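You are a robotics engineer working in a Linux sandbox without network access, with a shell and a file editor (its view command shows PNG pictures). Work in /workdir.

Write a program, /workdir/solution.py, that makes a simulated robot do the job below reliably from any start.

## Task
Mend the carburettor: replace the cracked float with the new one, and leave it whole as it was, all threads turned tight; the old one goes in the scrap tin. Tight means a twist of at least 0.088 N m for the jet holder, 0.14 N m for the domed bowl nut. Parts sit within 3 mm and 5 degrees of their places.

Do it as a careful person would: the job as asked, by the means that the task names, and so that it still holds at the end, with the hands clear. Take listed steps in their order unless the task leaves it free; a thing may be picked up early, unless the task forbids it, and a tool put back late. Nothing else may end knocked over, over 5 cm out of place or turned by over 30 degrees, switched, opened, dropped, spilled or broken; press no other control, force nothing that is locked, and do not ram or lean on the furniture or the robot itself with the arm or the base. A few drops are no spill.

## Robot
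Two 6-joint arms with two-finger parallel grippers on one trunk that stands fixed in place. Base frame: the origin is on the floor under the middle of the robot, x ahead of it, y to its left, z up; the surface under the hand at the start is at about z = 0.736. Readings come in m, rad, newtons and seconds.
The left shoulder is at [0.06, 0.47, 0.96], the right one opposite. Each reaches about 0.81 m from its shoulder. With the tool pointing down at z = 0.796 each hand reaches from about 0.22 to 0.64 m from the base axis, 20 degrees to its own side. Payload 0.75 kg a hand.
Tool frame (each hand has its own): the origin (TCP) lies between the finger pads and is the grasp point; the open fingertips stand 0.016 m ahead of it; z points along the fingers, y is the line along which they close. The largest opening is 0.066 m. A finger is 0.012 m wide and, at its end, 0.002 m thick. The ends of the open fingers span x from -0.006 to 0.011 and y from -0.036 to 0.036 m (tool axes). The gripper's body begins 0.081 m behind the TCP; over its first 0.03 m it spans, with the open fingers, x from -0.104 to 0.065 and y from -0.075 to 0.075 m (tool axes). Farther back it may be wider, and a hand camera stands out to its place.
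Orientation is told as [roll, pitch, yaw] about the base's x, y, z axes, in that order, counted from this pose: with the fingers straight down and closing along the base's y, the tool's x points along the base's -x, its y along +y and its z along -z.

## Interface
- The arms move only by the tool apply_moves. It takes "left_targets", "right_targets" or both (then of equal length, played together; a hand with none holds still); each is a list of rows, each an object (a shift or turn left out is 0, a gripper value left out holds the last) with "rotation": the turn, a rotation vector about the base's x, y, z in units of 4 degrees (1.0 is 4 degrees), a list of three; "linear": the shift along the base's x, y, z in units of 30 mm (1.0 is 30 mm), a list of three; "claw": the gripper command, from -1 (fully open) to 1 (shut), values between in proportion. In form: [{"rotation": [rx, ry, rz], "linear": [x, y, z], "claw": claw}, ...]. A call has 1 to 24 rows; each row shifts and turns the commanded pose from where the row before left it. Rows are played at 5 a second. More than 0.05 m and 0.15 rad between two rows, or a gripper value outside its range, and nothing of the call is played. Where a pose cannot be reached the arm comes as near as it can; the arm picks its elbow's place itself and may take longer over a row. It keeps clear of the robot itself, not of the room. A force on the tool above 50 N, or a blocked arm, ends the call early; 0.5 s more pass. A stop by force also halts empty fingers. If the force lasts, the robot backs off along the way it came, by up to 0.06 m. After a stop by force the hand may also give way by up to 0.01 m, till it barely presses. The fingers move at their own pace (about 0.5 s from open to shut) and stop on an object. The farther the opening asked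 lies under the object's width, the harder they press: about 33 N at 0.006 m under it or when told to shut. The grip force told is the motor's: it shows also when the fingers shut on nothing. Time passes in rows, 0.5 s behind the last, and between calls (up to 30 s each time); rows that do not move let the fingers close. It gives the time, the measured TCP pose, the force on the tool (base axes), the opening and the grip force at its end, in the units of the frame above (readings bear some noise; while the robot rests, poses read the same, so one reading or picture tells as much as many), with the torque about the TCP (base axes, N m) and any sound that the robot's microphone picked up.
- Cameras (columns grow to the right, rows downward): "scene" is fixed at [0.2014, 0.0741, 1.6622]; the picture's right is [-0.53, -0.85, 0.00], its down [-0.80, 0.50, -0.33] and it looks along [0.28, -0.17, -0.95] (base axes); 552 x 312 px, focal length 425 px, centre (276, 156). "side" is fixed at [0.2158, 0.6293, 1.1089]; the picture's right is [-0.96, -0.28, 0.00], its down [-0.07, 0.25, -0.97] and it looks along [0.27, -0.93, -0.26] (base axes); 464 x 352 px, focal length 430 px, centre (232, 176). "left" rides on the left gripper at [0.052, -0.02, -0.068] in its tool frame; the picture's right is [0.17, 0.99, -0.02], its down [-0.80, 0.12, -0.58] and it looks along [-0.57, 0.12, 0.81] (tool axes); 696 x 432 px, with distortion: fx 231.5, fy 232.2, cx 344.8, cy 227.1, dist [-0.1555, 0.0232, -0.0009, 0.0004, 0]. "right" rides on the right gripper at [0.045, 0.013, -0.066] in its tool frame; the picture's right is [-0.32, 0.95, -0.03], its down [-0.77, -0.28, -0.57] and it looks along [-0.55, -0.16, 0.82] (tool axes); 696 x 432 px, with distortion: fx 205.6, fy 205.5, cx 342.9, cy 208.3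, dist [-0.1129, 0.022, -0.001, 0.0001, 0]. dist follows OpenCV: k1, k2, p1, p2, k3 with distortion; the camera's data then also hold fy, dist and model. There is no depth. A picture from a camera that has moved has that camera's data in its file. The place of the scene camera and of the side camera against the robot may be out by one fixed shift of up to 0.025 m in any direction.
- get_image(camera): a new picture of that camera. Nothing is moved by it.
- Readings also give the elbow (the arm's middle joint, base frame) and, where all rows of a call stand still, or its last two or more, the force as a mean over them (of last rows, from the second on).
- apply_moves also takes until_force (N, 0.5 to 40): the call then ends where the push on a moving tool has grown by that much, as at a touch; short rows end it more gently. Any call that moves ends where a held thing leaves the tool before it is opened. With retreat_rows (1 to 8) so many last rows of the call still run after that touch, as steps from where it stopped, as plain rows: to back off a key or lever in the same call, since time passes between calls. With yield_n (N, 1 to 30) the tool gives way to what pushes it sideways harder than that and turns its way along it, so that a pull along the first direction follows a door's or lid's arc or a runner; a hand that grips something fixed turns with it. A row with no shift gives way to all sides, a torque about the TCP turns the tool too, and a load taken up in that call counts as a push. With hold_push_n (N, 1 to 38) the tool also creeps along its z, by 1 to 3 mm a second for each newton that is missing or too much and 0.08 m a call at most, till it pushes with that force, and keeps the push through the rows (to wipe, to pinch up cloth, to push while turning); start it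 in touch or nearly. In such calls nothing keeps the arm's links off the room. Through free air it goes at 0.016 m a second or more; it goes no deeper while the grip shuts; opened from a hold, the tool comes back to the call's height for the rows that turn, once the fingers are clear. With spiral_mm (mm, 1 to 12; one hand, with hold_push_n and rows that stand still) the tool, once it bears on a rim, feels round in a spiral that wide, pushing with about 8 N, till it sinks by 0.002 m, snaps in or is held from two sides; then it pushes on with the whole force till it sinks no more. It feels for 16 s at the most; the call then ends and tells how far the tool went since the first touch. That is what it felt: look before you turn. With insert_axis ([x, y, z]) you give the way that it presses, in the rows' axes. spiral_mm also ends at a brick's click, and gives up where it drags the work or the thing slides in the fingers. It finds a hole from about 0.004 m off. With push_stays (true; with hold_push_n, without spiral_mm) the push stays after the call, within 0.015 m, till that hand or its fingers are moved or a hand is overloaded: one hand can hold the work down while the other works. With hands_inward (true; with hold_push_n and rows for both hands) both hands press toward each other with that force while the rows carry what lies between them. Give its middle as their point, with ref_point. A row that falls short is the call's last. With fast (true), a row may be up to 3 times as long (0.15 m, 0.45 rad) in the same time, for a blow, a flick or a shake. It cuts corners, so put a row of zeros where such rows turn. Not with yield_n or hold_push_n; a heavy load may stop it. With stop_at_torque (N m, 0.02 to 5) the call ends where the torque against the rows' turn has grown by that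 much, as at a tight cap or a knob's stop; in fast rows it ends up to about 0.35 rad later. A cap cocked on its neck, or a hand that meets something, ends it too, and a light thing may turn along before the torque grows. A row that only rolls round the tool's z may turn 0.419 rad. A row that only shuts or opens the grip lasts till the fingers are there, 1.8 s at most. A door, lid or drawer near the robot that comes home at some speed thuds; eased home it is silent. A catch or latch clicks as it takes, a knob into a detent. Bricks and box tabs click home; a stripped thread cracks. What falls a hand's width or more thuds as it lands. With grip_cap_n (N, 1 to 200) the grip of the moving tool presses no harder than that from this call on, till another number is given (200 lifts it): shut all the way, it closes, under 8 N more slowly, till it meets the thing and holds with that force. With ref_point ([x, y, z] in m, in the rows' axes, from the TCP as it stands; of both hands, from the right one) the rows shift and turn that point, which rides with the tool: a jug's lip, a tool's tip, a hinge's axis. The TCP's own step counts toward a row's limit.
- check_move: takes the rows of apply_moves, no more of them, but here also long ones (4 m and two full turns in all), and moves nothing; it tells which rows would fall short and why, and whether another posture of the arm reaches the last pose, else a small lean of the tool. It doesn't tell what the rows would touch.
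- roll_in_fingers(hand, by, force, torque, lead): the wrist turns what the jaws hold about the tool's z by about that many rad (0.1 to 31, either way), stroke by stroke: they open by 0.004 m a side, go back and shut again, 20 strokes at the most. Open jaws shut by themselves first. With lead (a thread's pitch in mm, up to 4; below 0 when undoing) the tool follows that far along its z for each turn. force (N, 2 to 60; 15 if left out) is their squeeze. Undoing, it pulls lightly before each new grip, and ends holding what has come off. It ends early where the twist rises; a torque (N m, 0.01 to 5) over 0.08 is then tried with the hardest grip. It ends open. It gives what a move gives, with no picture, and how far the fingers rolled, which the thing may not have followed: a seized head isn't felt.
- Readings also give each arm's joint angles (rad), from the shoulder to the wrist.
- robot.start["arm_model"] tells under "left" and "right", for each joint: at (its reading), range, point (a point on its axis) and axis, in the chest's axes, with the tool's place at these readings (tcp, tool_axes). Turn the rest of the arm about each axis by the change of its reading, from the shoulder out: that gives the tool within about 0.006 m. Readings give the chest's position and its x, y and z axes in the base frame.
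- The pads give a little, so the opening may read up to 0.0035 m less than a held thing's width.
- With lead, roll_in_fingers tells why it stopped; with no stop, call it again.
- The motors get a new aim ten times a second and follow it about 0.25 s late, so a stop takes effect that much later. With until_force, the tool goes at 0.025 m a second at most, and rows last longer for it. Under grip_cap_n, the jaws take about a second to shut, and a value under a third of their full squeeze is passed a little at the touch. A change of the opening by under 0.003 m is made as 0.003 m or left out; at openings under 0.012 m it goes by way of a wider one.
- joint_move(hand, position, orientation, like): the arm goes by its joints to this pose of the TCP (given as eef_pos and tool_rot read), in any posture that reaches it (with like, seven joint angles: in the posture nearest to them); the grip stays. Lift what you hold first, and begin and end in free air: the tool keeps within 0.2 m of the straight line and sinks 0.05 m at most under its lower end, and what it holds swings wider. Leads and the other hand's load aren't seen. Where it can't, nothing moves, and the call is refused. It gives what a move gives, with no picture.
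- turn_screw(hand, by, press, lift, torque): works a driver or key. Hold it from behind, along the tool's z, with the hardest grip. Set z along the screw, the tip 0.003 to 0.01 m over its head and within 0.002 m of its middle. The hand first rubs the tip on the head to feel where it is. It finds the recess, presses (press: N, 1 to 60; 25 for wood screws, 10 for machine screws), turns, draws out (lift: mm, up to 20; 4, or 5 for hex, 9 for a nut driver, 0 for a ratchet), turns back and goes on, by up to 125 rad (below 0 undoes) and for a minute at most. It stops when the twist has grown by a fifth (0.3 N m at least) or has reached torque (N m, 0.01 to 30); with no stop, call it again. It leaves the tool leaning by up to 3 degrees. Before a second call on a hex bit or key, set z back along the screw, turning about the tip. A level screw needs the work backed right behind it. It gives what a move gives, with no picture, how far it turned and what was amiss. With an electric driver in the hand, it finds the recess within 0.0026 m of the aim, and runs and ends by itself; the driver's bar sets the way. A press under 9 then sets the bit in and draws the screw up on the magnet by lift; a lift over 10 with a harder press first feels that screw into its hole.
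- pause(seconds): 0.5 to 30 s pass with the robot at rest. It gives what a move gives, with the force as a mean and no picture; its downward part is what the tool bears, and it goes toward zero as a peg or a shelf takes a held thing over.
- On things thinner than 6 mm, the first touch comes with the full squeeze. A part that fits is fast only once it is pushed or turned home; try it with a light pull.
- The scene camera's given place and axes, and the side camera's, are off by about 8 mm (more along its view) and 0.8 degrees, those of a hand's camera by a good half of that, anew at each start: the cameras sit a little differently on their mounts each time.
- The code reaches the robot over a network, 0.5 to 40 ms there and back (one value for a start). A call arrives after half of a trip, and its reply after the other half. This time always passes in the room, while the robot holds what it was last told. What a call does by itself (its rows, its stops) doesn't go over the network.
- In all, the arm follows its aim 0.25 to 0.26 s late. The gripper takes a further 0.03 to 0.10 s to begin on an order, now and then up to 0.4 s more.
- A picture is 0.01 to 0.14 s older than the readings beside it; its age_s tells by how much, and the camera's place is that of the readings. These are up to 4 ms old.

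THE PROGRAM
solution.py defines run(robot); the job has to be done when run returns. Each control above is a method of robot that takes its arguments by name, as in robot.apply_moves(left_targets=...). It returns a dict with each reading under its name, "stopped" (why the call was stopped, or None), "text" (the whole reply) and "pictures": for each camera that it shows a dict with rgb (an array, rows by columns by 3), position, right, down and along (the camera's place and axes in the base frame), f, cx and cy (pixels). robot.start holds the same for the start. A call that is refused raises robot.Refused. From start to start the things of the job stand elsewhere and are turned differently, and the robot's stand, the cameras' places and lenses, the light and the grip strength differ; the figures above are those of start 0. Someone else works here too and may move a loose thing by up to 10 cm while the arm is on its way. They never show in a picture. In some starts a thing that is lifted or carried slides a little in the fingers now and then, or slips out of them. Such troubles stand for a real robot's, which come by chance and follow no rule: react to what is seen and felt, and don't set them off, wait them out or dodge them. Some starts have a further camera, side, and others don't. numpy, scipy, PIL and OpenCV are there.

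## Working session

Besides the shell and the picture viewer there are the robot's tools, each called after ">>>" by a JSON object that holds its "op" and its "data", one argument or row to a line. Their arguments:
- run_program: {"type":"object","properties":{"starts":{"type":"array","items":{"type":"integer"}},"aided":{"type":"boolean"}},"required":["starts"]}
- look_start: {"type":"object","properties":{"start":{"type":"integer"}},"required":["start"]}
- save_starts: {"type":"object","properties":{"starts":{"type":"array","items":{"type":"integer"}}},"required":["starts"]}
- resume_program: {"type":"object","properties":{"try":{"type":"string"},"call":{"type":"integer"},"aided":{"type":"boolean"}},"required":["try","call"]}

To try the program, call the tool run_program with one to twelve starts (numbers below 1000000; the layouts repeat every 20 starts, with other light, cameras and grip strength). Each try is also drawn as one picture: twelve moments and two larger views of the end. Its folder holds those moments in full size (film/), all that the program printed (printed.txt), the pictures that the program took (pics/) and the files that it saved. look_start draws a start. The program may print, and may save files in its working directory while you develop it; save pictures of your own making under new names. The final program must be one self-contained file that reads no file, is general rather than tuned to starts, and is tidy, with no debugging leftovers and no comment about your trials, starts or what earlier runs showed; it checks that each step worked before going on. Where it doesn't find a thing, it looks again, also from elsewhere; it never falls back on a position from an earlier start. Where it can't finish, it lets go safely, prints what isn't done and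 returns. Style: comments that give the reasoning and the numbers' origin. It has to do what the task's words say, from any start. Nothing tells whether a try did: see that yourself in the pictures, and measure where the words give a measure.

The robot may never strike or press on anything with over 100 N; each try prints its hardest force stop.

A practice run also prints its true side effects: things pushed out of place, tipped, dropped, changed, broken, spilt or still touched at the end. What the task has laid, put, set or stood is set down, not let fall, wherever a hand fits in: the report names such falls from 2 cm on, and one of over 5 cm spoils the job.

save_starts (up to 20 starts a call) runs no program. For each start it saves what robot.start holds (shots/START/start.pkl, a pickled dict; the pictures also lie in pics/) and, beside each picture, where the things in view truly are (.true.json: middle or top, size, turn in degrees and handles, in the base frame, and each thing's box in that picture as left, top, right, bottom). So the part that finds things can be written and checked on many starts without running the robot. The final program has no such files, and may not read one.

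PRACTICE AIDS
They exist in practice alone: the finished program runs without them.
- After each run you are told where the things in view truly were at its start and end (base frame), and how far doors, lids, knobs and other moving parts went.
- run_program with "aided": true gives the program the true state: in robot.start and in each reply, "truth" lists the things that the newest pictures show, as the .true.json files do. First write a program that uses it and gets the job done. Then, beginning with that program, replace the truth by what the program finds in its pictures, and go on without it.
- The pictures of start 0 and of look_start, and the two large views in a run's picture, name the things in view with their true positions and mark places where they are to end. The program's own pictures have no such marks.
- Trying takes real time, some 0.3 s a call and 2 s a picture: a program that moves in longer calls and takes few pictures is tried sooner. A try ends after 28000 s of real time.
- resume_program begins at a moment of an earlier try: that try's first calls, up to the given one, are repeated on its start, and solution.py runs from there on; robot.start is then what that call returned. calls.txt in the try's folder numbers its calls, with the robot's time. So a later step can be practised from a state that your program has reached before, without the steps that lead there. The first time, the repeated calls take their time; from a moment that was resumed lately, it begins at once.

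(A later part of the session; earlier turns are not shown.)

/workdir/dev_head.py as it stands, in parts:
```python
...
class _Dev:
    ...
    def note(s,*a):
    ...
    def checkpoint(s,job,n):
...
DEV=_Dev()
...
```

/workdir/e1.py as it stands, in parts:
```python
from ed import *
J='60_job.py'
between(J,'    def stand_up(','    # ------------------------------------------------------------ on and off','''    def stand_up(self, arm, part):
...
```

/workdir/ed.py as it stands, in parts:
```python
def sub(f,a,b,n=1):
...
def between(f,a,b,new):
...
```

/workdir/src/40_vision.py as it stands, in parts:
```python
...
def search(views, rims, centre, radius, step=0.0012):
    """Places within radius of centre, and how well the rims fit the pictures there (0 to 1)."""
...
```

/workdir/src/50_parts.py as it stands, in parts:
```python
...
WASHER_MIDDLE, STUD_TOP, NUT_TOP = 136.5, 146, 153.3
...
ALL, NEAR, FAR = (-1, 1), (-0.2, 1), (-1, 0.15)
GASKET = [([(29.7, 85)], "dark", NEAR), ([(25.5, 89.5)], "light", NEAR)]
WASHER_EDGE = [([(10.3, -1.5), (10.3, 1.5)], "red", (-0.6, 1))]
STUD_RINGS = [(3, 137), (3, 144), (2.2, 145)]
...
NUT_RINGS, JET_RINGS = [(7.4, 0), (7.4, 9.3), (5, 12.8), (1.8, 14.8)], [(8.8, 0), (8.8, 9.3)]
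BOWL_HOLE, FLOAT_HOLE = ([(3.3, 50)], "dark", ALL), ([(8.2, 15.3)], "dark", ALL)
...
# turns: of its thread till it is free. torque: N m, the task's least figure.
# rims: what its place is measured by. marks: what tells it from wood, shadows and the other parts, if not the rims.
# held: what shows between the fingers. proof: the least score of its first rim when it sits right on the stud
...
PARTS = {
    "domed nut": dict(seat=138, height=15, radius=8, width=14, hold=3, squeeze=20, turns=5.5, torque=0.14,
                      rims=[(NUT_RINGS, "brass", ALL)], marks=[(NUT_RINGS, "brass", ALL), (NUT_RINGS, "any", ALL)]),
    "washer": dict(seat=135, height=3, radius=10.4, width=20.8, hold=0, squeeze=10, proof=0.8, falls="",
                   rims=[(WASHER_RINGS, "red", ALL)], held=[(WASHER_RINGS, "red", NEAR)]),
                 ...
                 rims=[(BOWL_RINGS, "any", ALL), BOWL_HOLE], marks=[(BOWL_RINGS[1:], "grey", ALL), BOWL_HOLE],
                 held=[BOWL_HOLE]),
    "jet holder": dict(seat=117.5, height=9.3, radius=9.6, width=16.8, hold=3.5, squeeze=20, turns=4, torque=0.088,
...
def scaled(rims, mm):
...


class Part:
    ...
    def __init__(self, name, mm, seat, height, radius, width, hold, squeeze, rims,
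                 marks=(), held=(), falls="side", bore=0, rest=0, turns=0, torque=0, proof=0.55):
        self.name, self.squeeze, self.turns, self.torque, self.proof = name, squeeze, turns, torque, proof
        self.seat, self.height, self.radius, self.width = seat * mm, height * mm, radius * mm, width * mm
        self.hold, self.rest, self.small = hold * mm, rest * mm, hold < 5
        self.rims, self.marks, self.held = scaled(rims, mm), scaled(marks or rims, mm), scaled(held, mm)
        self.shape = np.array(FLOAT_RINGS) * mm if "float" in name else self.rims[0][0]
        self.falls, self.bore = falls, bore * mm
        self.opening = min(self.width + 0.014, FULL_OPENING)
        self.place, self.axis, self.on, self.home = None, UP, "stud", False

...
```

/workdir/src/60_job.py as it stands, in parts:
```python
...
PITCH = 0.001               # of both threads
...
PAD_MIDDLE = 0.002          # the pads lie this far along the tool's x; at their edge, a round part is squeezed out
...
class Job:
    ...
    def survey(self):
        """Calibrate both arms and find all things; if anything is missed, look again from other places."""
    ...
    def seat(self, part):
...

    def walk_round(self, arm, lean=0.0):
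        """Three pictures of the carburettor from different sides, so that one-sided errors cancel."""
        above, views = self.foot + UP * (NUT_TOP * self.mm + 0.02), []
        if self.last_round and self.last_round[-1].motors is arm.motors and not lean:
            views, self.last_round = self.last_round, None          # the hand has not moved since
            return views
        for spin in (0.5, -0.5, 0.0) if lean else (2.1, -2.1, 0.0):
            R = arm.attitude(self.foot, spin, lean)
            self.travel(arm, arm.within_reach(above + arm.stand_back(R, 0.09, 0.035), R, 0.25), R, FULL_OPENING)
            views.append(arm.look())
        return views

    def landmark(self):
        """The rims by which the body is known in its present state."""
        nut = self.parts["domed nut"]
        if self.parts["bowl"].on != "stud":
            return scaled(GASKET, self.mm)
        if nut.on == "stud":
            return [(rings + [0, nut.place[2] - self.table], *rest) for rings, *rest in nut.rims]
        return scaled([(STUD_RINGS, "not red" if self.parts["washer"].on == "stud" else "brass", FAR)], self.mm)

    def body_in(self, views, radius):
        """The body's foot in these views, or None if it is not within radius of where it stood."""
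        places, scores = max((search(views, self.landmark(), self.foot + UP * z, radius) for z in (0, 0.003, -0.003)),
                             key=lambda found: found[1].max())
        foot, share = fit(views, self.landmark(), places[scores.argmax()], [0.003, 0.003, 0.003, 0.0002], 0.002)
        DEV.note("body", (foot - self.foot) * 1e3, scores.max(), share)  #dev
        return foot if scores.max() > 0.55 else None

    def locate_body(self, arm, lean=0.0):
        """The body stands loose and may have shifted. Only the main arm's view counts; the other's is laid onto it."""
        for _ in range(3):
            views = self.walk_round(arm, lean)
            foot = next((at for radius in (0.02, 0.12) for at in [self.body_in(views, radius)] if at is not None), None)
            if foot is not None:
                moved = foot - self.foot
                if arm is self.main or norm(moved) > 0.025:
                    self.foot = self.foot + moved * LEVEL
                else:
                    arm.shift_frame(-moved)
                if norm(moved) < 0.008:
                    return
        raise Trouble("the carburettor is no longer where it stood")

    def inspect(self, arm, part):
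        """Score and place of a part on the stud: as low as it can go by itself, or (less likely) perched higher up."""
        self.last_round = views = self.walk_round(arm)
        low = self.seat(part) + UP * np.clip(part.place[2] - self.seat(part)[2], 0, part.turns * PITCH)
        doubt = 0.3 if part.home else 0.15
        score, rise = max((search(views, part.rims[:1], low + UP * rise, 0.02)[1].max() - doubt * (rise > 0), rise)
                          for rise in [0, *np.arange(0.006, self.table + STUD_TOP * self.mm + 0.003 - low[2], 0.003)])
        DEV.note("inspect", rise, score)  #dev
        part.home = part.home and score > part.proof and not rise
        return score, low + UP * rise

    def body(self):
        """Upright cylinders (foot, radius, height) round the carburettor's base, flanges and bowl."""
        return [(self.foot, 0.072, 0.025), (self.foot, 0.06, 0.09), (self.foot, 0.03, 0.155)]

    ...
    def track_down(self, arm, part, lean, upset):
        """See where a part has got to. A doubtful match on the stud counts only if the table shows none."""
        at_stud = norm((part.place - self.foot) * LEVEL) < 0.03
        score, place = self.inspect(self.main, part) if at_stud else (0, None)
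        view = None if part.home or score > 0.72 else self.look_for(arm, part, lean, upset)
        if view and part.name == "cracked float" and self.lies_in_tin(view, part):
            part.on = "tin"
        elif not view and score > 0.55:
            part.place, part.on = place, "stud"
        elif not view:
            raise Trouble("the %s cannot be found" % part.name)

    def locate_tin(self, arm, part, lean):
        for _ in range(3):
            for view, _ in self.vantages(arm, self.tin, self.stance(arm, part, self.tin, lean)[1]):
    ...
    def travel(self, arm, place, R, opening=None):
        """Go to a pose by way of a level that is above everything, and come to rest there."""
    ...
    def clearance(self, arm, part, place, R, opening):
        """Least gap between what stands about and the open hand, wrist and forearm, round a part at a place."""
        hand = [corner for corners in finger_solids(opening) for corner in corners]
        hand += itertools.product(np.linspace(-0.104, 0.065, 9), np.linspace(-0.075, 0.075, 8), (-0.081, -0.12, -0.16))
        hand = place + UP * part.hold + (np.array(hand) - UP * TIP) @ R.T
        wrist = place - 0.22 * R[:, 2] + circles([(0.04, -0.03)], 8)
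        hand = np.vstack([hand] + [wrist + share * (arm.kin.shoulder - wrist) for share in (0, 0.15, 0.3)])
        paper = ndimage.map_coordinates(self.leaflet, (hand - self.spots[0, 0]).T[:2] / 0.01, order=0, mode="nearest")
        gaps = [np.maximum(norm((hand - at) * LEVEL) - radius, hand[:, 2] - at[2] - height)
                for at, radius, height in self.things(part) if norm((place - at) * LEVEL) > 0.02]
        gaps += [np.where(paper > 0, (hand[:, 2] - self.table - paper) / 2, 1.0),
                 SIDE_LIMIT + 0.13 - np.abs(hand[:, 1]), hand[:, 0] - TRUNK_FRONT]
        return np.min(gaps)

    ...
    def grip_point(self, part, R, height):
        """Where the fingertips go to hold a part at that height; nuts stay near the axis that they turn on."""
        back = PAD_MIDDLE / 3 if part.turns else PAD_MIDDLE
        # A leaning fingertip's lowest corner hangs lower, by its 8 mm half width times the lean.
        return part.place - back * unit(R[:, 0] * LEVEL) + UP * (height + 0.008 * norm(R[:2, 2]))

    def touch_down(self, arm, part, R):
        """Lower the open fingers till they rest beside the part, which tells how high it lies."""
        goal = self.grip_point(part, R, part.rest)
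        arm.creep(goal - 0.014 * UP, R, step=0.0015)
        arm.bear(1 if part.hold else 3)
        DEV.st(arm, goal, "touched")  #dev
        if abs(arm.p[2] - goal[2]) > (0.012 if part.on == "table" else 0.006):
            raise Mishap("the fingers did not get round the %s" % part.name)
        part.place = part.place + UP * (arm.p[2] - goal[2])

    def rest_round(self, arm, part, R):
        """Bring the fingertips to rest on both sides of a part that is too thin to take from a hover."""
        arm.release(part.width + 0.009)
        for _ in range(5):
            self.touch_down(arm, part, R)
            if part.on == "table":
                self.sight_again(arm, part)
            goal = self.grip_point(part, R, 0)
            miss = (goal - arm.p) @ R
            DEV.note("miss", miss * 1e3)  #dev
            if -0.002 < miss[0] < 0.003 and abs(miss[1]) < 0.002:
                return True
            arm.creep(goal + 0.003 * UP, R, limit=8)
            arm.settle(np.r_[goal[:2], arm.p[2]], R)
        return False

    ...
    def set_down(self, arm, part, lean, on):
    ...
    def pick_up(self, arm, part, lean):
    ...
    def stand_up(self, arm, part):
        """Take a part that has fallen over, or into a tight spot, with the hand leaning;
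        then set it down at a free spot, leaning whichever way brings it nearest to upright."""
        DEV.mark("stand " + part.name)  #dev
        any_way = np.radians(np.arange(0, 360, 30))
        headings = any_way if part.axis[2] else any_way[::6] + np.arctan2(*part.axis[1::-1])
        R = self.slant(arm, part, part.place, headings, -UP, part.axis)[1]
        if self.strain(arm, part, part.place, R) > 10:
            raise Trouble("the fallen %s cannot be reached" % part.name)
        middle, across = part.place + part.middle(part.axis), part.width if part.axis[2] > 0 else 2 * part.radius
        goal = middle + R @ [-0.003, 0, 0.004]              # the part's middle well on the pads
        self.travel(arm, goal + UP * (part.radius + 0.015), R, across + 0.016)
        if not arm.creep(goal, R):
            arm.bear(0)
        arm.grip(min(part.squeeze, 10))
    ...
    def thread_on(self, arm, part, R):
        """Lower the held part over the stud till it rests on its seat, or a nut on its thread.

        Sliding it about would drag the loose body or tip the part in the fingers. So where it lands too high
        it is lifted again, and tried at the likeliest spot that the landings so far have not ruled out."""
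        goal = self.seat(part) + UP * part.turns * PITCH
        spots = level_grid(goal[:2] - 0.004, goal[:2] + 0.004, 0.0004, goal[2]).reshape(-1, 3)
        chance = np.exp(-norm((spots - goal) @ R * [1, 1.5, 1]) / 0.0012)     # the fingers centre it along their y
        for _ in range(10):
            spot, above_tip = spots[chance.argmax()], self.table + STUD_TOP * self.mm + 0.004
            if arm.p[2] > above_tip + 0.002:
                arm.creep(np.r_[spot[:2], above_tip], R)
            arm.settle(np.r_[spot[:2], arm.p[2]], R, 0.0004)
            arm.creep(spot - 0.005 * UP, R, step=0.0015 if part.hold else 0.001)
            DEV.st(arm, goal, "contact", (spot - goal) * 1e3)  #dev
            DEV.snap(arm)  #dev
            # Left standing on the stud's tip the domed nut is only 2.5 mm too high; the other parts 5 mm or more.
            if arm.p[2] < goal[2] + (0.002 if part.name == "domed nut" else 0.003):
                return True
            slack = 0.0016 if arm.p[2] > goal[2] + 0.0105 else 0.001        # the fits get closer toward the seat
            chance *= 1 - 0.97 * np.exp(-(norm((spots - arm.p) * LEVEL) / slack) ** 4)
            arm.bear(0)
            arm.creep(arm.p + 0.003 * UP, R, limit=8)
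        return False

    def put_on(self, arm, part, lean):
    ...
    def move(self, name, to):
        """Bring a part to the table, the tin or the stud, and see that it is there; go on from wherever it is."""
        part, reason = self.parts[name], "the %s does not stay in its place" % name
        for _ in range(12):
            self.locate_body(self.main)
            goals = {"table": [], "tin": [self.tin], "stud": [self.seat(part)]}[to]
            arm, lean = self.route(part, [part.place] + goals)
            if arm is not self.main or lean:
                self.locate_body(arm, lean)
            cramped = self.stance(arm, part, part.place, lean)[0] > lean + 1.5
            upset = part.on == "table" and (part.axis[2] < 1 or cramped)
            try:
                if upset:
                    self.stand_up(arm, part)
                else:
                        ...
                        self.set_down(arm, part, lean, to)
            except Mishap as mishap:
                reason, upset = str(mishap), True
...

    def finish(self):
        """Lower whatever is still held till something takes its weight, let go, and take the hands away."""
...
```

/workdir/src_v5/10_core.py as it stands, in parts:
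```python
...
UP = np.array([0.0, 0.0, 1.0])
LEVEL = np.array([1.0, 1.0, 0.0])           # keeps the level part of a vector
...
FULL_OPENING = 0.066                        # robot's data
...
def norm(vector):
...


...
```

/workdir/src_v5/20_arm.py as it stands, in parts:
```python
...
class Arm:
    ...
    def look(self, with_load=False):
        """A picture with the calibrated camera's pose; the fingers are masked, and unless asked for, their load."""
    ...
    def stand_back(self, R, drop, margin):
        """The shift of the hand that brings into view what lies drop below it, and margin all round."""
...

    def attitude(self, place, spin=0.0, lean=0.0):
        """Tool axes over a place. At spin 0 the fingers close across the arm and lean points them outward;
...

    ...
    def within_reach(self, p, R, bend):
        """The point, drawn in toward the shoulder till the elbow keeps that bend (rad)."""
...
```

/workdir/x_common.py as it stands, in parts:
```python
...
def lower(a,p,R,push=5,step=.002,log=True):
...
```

View /workdir/o.png

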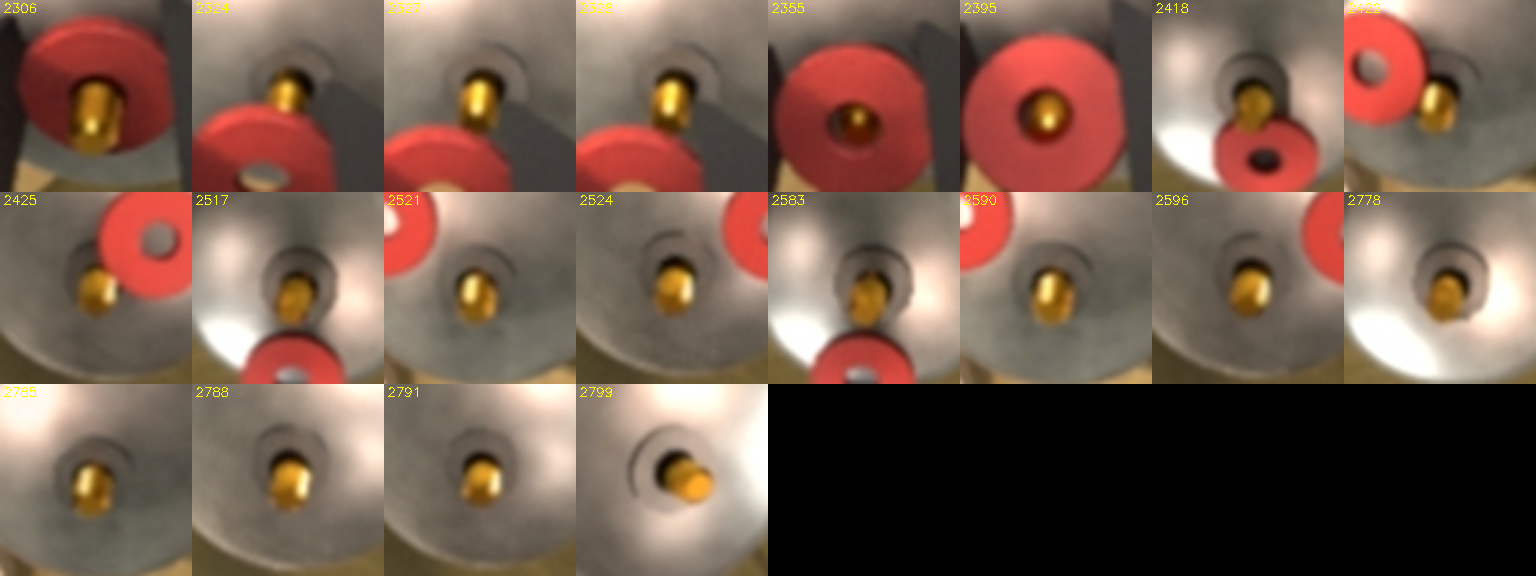

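```bash
cd /workdir && python3 - <<'E'
from ed import *
P='50_parts.py'; J='60_job.py'
between(J,'    def walk_round(','    def body_in(','''    def walk_round(self, arm, lean=0.0):
        """Three pictures of the carburettor from different sides, so that one-sided errors cancel."""
        if self.last_round and self.last_round[-1].motors is arm.motors and not lean:
            return self.last_round          # the hand has not moved since
        above, views = self.foot + UP * (NUT_TOP * self.mm + 0.02), []
        for spin in (0.5, -0.5, 0.0) if lean else (2.1, -2.1, 0.0):
            R = arm.attitude(self.foot, spin, lean)
            self.travel(arm, arm.within_reach(above + arm.stand_back(R, 0.09, 0.035), R, 0.25), R, FULL_OPENING)
            views.append(arm.look())
        self.last_round = None if lean else views
        return views

    def landmark(self):
        """The rims by which the body is known in its present state."""
        if self.parts["bowl"].on != "stud":
            return scaled(GASKET, self.mm)
        if self.parts["domed nut"].on == "stud":
            return [(rings + [0, WASHER_MIDDLE * self.mm], *rest) for rings, *rest in scaled(WASHER_EDGE, self.mm)]
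        return scaled([(STUD_RINGS, "not red" if self.parts["washer"].on == "stud" else "brass", FAR)], self.mm)

''')
sub(J,'''                if norm(moved) < 0.008:
                    return
''','''                if norm(moved) < 0.008:
                    return
            self.last_round = None
''')
between(J,'    def inspect(','    def body(','''    def inspect(self, arm, part):
        """Score and place of a part at the stud: as low as it can go by itself, or (less likely) perched higher up."""
        views, found = self.walk_round(arm), []
        low = self.seat(part) + UP * np.clip(part.place[2] - self.seat(part)[2], 0, part.turns * PITCH)
        doubt = 0.3 if part.home else 0.15
        for rise in [0, *np.arange(0.006, self.table + STUD_TOP * self.mm + 0.003 - low[2], 0.003)]:
            places, scores = search(views, part.rims[:1], low + UP * rise, 0.025)
            found.append((scores.max() - doubt * (rise > 0), rise, places[scores.argmax()]))
        score, rise, place = max(found, key=lambda option: option[0])
        DEV.note("inspect", rise, score, (place - low) * 1e3)  #dev
        part.home = part.home and score > part.proof and not rise
        return score, place

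''')
sub(J,'''            part.place, part.on = place, "stud"
        elif not view:''','''            part.place, part.on = place, "stud"
            self.locate_body(self.main)
            if part.small and norm((place - self.foot) * LEVEL) > 0.007:
                # It lies beside the stud, where the bowl's dome is some 3 mm lower.
                part.place, part.on, part.home = place - 0.003 * UP, "body", False
        elif not view:''')
sub(J,'if norm((place - at) * LEVEL) > 0.02]','if norm((place - at) * LEVEL) > 0.03]')
sub(J,'''        part.place = part.place + UP * (arm.p[2] - goal[2])
''','''        if part.on == "table":
            part.place = part.place + UP * (arm.p[2] - goal[2])
''')
sub(J,'''        headings = any_way if part.axis[2] else any_way[::6] + np.arctan2(*part.axis[1::-1])
''','''        along = (part.place - self.foot) * LEVEL if part.on == "body" else part.axis      # the fingers close across it
        headings = any_way if along[2] else any_way[::6] + np.arctan2(*along[1::-1])
''')
between(J,'            upset = part.on == "table" and (part.axis','            except Mishap as mishap:','''            upset = part.on == "body" or (part.on == "table" and (part.axis[2] < 1 or cramped))
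            try:
                if upset:
                    self.stand_up(arm, part)
                elif part.on == "table" and to == "stud":
                    self.pick_up(arm, part, lean)
                    self.put_on(arm, part, lean)
                else:                       # a part that sits badly goes by way of the table, for a straight grip
                    (self.take_off if part.on == "stud" else self.pick_up)(arm, part, lean)
                    self.set_down(arm, part, lean, "tin" if to == "tin" else "table")
''')
sub(J,'''            # Left standing on the stud's tip the domed nut is only 2.5 mm too high; the other parts 5 mm or more.
            if arm.p[2] < goal[2] + (0.002 if part.name == "domed nut" else 0.003):
                return True
''','''            if arm.p[2] < goal[2] + part.leeway:
                return True
            if part.name == "washer" and arm.p[2] < above_tip - 0.006:
                break                       # only a washer that has tipped in the fingers stops below the stud's tip
''')
sub(P,'turns=5.5, torque=0.14,\n                      rims=[(NUT_RINGS, "brass", ALL)], marks=','turns=5.5, torque=0.14,\n                      leeway=2, rims=[(NUT_RINGS, "brass", ALL)],\n                      marks=')
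sub(P,'hold=0, squeeze=10, proof=0.8, falls="",','hold=0, squeeze=10, leeway=2, proof=0.8, falls="",')
sub(P,'                 held=[BOWL_HOLE]),','                 held=[BOWL_HOLE], leeway=3.5),')
sub(P,'rest=0, turns=0, torque=0, proof=0.55):','rest=0, turns=0, torque=0, leeway=3, proof=0.55):')
sub(P,'self.hold, self.rest, self.small = hold * mm, rest * mm, hold < 5','self.hold, self.rest, self.leeway, self.small = hold * mm, rest * mm, leeway * mm, hold < 5')
sub(P,'''# rims: what its place''','''# leeway: how much too high it may read when it has gone home; caught on the way, it stands higher than that.
# rims: what its place''')
sub(J,'back = PAD_MIDDLE / 3 if part.turns else PAD_MIDDLE','back = PAD_MIDDLE / 3 if part.turns else part.back if hasattr(part, "back") else PAD_MIDDLE')
E
grep -n -B1 -A3 "walk_round(main)" src/60_job.py; python3 t_h4.py washer | cut -c1-60 | tr '\n' ';' | sed 's/np.float64//g'
cat > x_w2.py <<'E'
def run(robot):
    job=Job(robot); job.survey(); DEV.checkpoint(job,0); job.move('domed nut','table'); part=job.parts['washer']; arm=job.main
    for k,(sq,back) in enumerate(((20,.002),(20,.0007),(10,.0007),(20,.002),(20,.0007))):
        DEV.checkpoint(job,1+20*k); DEV.note('TRIAL',sq,back); part.squeeze,part.back=sq,back
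        job.move('washer','table'); job.move('washer','stud')
    DEV.checkpoint(job,11); job.move('domed nut','stud'); job.finish(); DEV.note('END')
E
python3 build.py dev x_w2.py
```

```text
78-            self.mm, self.foot = (middle[2] - self.table) / WASHER_MIDDLE, np.r_[middle[:2], self.table]
79:            close = close or self.walk_round(main)
80-            middle, share = fit(close, scaled(WASHER_EDGE, self.mm), middle, [0.005, 0.005, 0.01, 0.0005], reach=0.005)
81-        DEV.note("main", main.side, "foot", self.foot * 1e3, "scale", self.mm * 1e3, "share", share)  #dev
82-        if share < 0.5 or not 0.00085 < self.mm < 0.00115:
102r bias [ 0.01 -0.36] z [(0.3)] ;112r bias [ 0.68 -0.58] z [(-1.2)] ;113r bias [-0.84  0.17] z [(-3.2)] ;200r bias [-0.04  0.03] z [(-0.3)] ;201r bias [-0.56 -0.03] z [(-0.2)] ;203l bias [ 0.05 -0.67] z [(-0.1)] ;205r bias [ 1.03 -0.09] z [(0.2)] ;208l bias [ 0.17 -0.24] z [(-1.5)] ;211r bias [-0.45 -0.78] z [(-0.3)] ;214l bias [-1.19  0.21] z [(-0.8)] ;216r bias [-0.53 -0.05] z [(0.2)] ;217l bias [0.5 0. ] z [(-0.2)] ;218l bias [-0.7  -1.72] z [(0.0)] ;mean [-0.14 -0.32] [0.62 0.51];1810 lines
```

>>> {"op": "run_program", "data": {
  "starts": [200,201,217,218],
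  "aided": true
}}

```text
start 200: the program ran to its end; ended at 2701 s after 2351 calls; force stops 0; side effects: none; picture: runs/031_start200/film.png
truly, at the start (base frame, m): carburettor body middle [0.418, -0.059, 0.809], turned -107.0 degrees; float middle [0.272, -0.254, 0.752], turned -121.0 degrees; float bowl middle [0.418, -0.059, 0.846], turned -107.0 degrees; red fibre washer middle [0.418, -0.059, 0.872], turned -107.0 degrees; domed bowl nut middle [0.418, -0.059, 0.881], turned -107.0 degrees; scrap tin top [0.491, 0.059, 0.74], turned -85.0 degrees; carburettor parts board middle [0.321, -0.283, 0.744], turned -104.0 degrees; scrap tin middle [0.491, 0.059, 0.749], turned -85.0 degrees; carburettor leaflet middle [0.729, -0.12, 0.868], turned -101.0 degrees
truly, at the end (base frame, m): carburettor body middle [0.42, -0.062, 0.809], turned -109.0 degrees; float middle [0.272, -0.254, 0.752], turned -121.0 degrees; float bowl middle [0.42, -0.062, 0.846], turned -108.0 degrees; red fibre washer middle [0.42, -0.062, 0.872], turned -110.0 degrees; domed bowl nut middle [0.42, -0.062, 0.881], turned 11.0 degrees; scrap tin top [0.491, 0.059, 0.74], turned -85.0 degrees; carburettor parts board middle [0.321, -0.283, 0.744], turned -104.0 degrees

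start 201: the program ran to its end; ended at 2431 s after 2152 calls; force stops 0; side effects: none; picture: runs/031_start201/film.png
truly, at the start (base frame, m): carburettor body middle [0.435, -0.051, 0.806], turned -96.0 degrees; float middle [0.373, -0.168, 0.749], turned -100.0 degrees; float bowl middle [0.435, -0.051, 0.843], turned -96.0 degrees; red fibre washer middle [0.435, -0.051, 0.87], turned -96.0 degrees; domed bowl nut middle [0.435, -0.051, 0.879], turned -96.0 degrees; scrap tin top [0.467, 0.115, 0.736], turned -73.0 degrees; carburettor parts board middle [0.401, -0.26, 0.74], turned -93.0 degrees; scrap tin middle [0.467, 0.115, 0.744], turned -73.0 degrees
truly, at the end (base frame, m): carburettor body middle [0.428, -0.057, 0.806], turned -99.0 degrees; float middle [0.376, -0.169, 0.749], turned -100.0 degrees; float bowl middle [0.428, -0.058, 0.843], turned -103.0 degrees; red fibre washer middle [0.428, -0.058, 0.87], turned -97.0 degrees; domed bowl nut middle [0.428, -0.057, 0.879], turned -52.0 degrees; scrap tin top [0.467, 0.115, 0.736], turned -73.0 degrees; carburettor parts board middle [0.404, -0.261, 0.74], turned -93.0 degrees

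start 217: the program ran to its end; ended at 2405 s after 2091 calls; force stops 0; side effects: none; picture: runs/031_start217/film.png
truly, at the start (base frame, m): carburettor body middle [0.312, 0.14, 0.817], turned -70.0 degrees; float middle [0.33, -0.017, 0.764], turned 51.0 degrees; float bowl middle [0.312, 0.14, 0.852], turned -70.0 degrees; red fibre washer middle [0.312, 0.14, 0.876], turned -70.0 degrees; domed bowl nut middle [0.312, 0.14, 0.885], turned -70.0 degrees; scrap tin top [0.342, 0.279, 0.753], turned -73.0 degrees; scrap tin middle [0.342, 0.279, 0.762], turned -73.0 degrees
truly, at the end (base frame, m): carburettor body middle [0.31, 0.142, 0.817], turned -74.0 degrees; float middle [0.33, -0.017, 0.764], turned 51.0 degrees; float bowl middle [0.311, 0.142, 0.852], turned -72.0 degrees; red fibre washer middle [0.31, 0.143, 0.876], turned -36.0 degrees; domed bowl nut middle [0.31, 0.142, 0.885], turned -65.0 degrees; scrap tin top [0.342, 0.279, 0.753], turned -73.0 degrees; scrap tin middle [0.342, 0.279, 0.762], turned -73.0 degrees

start 218: the program ran to its end; ended at 2336 s after 2023 calls; force stops 0; side effects: carb nut on the floor; picture: runs/031_start218/film.png
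truly, at the start (base frame, m): carburettor body middle [0.328, 0.002, 0.8], turned -86.0 degrees; float middle [0.383, -0.324, 0.746], turned -82.0 degrees; float bowl middle [0.328, 0.002, 0.835], turned -86.0 degrees; red fibre washer middle [0.328, 0.002, 0.859], turned -86.0 degrees; domed bowl nut middle [0.328, 0.002, 0.868], turned -86.0 degrees; scrap tin top [0.51, 0.049, 0.735], turned -121.0 degrees; carburettor parts board middle [0.44, -0.296, 0.738], turned -90.0 degrees; scrap tin middle [0.51, 0.049, 0.743], turned -121.0 degrees; carburettor leaflet middle [0.733, -0.064, 0.863], turned -95.0 degrees
truly, at the end (base frame, m): carburettor body middle [0.322, 0.014, 0.8], turned -89.0 degrees; float middle [0.383, -0.324, 0.746], turned -82.0 degrees; float bowl middle [0.322, 0.015, 0.835], turned -87.0 degrees; red fibre washer middle [0.323, 0.015, 0.859], turned -82.0 degrees; domed bowl nut middle [-0.482, 0.126, -0.003], turned -122.0 degrees; scrap tin top [0.51, 0.049, 0.735], turned -121.0 degrees; scrap tin middle [0.51, 0.049, 0.743], turned -121.0 degrees; carburettor parts board middle [0.44, -0.296, 0.738], turned -90.0 degrees; carburettor leaflet middle [0.733, -0.064, 0.863], turned -95.0 degrees
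<run_path>.Trouble: the domed nut cannot be found
```

```bash
cd /workdir && ls runs | tail -30 && wc -l src/*.py && grep -v '^T ' runs/031_start218/notes.txt | cut -c1-220 | tail -80
```

```text
024_start109
024_start110
024_start112
024_start113
024_start117
024_start119
025_start101
025_start102
025_start112
025_start113
026_start102
027_start102
028_start102
029_start200
029_start201
029_start203
029_start205
029_start208
029_start209
029_start211
029_start214
029_start215
029_start216
029_start217
029_start218
030_start201
031_start200
031_start201
031_start217
031_start218
  146 src/10_core.py
  251 src/20_arm.py
  188 src/30_calib.py
  242 src/40_vision.py
   81 src/50_parts.py
  846 src/60_job.py
 1754 total
1610 released [0.8 1.2 0.1] w33.5 F-2 
1623      T ttor body [325, 9, 800] y-86 t0 re washer [424, 261, 732] y-53 t0
1626 seen [ 0.53 -0.49 -3.27] 1 0.9
1646 body [-0.04 -0.3  -2.24] 0.9273 0.7625
1646 route left 0 0
1646 == pick washer
1652 seen [-0.13 -0.   -0.  ] 1 0.9
1656 seen [ 0.28  0.28 -0.  ] 1
1687 touched [0.1 -0.0 0.1] w29.6 F5 
1688 seen [-0.36  0.16 -0.  ] 1
1688 miss [ 0.45 -0.05  0.  ]
1689 gripped [0.9 -0.7 0.1] w17.5 F2 
1690      T ttor body [325, 9, 800] y-86 t0 re washer [424, 261, 732] y-53 t0
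1698 == put washer
1704 in hand [-0.3   0.19  0.  ] 0.6593 [ 1.15  0.   14.09]
1705      T ttor body [325, 9, 800] y-86 t0 re washer [325, 11, 883] y-83 t0
1737 contact [ 0. -0.  0.] [0.6 -0.3 0.1] w17.5 F12 
1738      T ttor body [325, 9, 800] y-86 t0 re washer [325, 9, 859] y-83 t0
1741 released [0.2 -0.3 -0.1] w33.5 F1 
1765 inspect 0 1 [ 0.2 -1.   0. ]
1765 body [ 0.11  0.03 -0.87] 0.9775 1
1765 CP 11
1765 body [ 0.   -0.02 -0.9 ] 0.973 1
1765 route left 0 0
1765 == pick domed nut
1771 seen [-0.05  0.17  0.  ] 0.9017 0.7911
1774 seen [ 0.05  0.76 -0.  ] 0.9316
1812 touched [1.4 -0.4 1.0] w27.3 F-1 
1818 seen [-0.53 -0.44 -0.  ] 0.8961
1823 pre-grip [-1.0 0.3 -0.0] w27.3 F-2 
1824 gripped [-1.5 0.4 2.8] w12.5 F1 
1825      T ttor body [325, 9, 800] y-86 t0  bowl nut [383, 199, 738] y-69 t0
1829 == put domed nut
1835      T ttor body [325, 9, 800] y-86 t0  bowl nut [327, 10, 890] y60 t1
1864 contact [ 0. -0.  0.] [0.4 -0.2 2.4] w12.5 F13 
1865      T ttor body [325, 10, 800] y-86 t0  bowl nut [325, 10, 875] y59 t0
1898 contact [-0.4  0.8  0. ] [0.2 0.9 2.3] w12.5 F12 
1899      T ttor body [325, 11, 800] y-87 t0  bowl nut [325, 11, 875] y60 t0
1939 contact [-0.8 -0.   0. ] [0.2 -0.4 2.1] w12.5 F14 
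1940      T ttor body [325, 10, 800] y-87 t0  bowl nut [325, 10, 875] y59 t0
1952 STOP stopped in row 2 (left hand): the held thing left the tool; the commanded pose is now the measured one
1953 MISHAP the domed nut slipped out of the fingers [334.02  16.38 875.  ]
1954      T ttor body [322, 14, 800] y-89 t0  bowl nut [-445, 91, 3] y118 t107
1955 released [0.0 0.0 0.0] w26.9 F-0 
1977 inspect 0 0.3645 [-3.4  0.2  0. ]
1981 seen [ -13.8    -5.4  -139.38] 0 -0.1
1981 seen [-102.3    21.22 -139.38] 0.4008 0.281
1981 fallen 0.2889 [ 0.28 -0.02  0.73] [0. 0. 1.] upright 0.2889 else 0.2855
1987 seen [ -13.8    -5.4  -139.38] 0 -0.1
1987 seen [ 210.55  -17.32 -139.38] 0.5056 0.4088
1987 fallen 0.4376 [0.37 0.08 0.73] [0. 1. 0.] upright 0.4144 else 0.4144
1995 seen [ -13.8    -5.4  -139.38] 0 -0.1
1995 seen [ 174.22   92.65 -139.38] 0.3752 0.2701
1995 fallen 0.337 [0.39 0.05 0.73] [0. 0. 1.] upright 0.337 else 0.2963
2001 seen [ -13.8    -5.4  -139.38] 0 -0.1
2001 seen [-141.72   83.12 -139.38] 0.3701 0.2634
2001 fallen 0.3747 [0.39 0.06 0.73] [0. 0. 1.] upright 0.3747 else 0.3557
2007 seen [ -13.8    -5.4  -139.38] 0 -0.1
2007 seen [-109.86   19.68 -139.38] 0.3153 0.2235
2007 fallen 0.336 [ 0.31 -0.04  0.73] [0. 0. 1.] upright 0.336 else 0.3302
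2015 seen [ -13.8    -5.4  -139.38] 0 -0.1
2015 seen [ -91.43  -42.66 -139.38] 0.3421 0.2421
2015 fallen 0.3573 [0.28 0.06 0.73] [-1.  0.  0.] upright 0.3393 else 0.3434
2023 seen [ -13.8    -5.4  -139.38] 0 -0.1
2023 seen [ -62.12  -56.01 -139.38] 0.348 0.256
2023 fallen 0.3026 [ 0.3  -0.04  0.73] [0. 0. 1.] upright 0.3026 else 0.2892
2023 Traceback (most recent call last):
  File "solution.py", line 1808, in run
    try: _run(_Robot(robot))
         ~~~~^^^^^^^^^^^^^^^
  File "solution.py", line 1804, in run
    DEV.checkpoint(job,11); job.move('domed nut','stud'); job.finish(); DEV.note('END')
                            ~~~~~~~~^^^^^^^^^^^^^^^^^^^^
  File "solution.py", line 1760, in move
    self.track_down(arm, part, lean, upset)
    ~~~~~~~~~~~~~~~^^^^^^^^^^^^^^^^^^^^^^^^
  File "solution.py", line 1291, in track_down
    raise Trouble("the %s cannot be found" % part.name)
<run_path>.Trouble: the domed nut cannot be found
```

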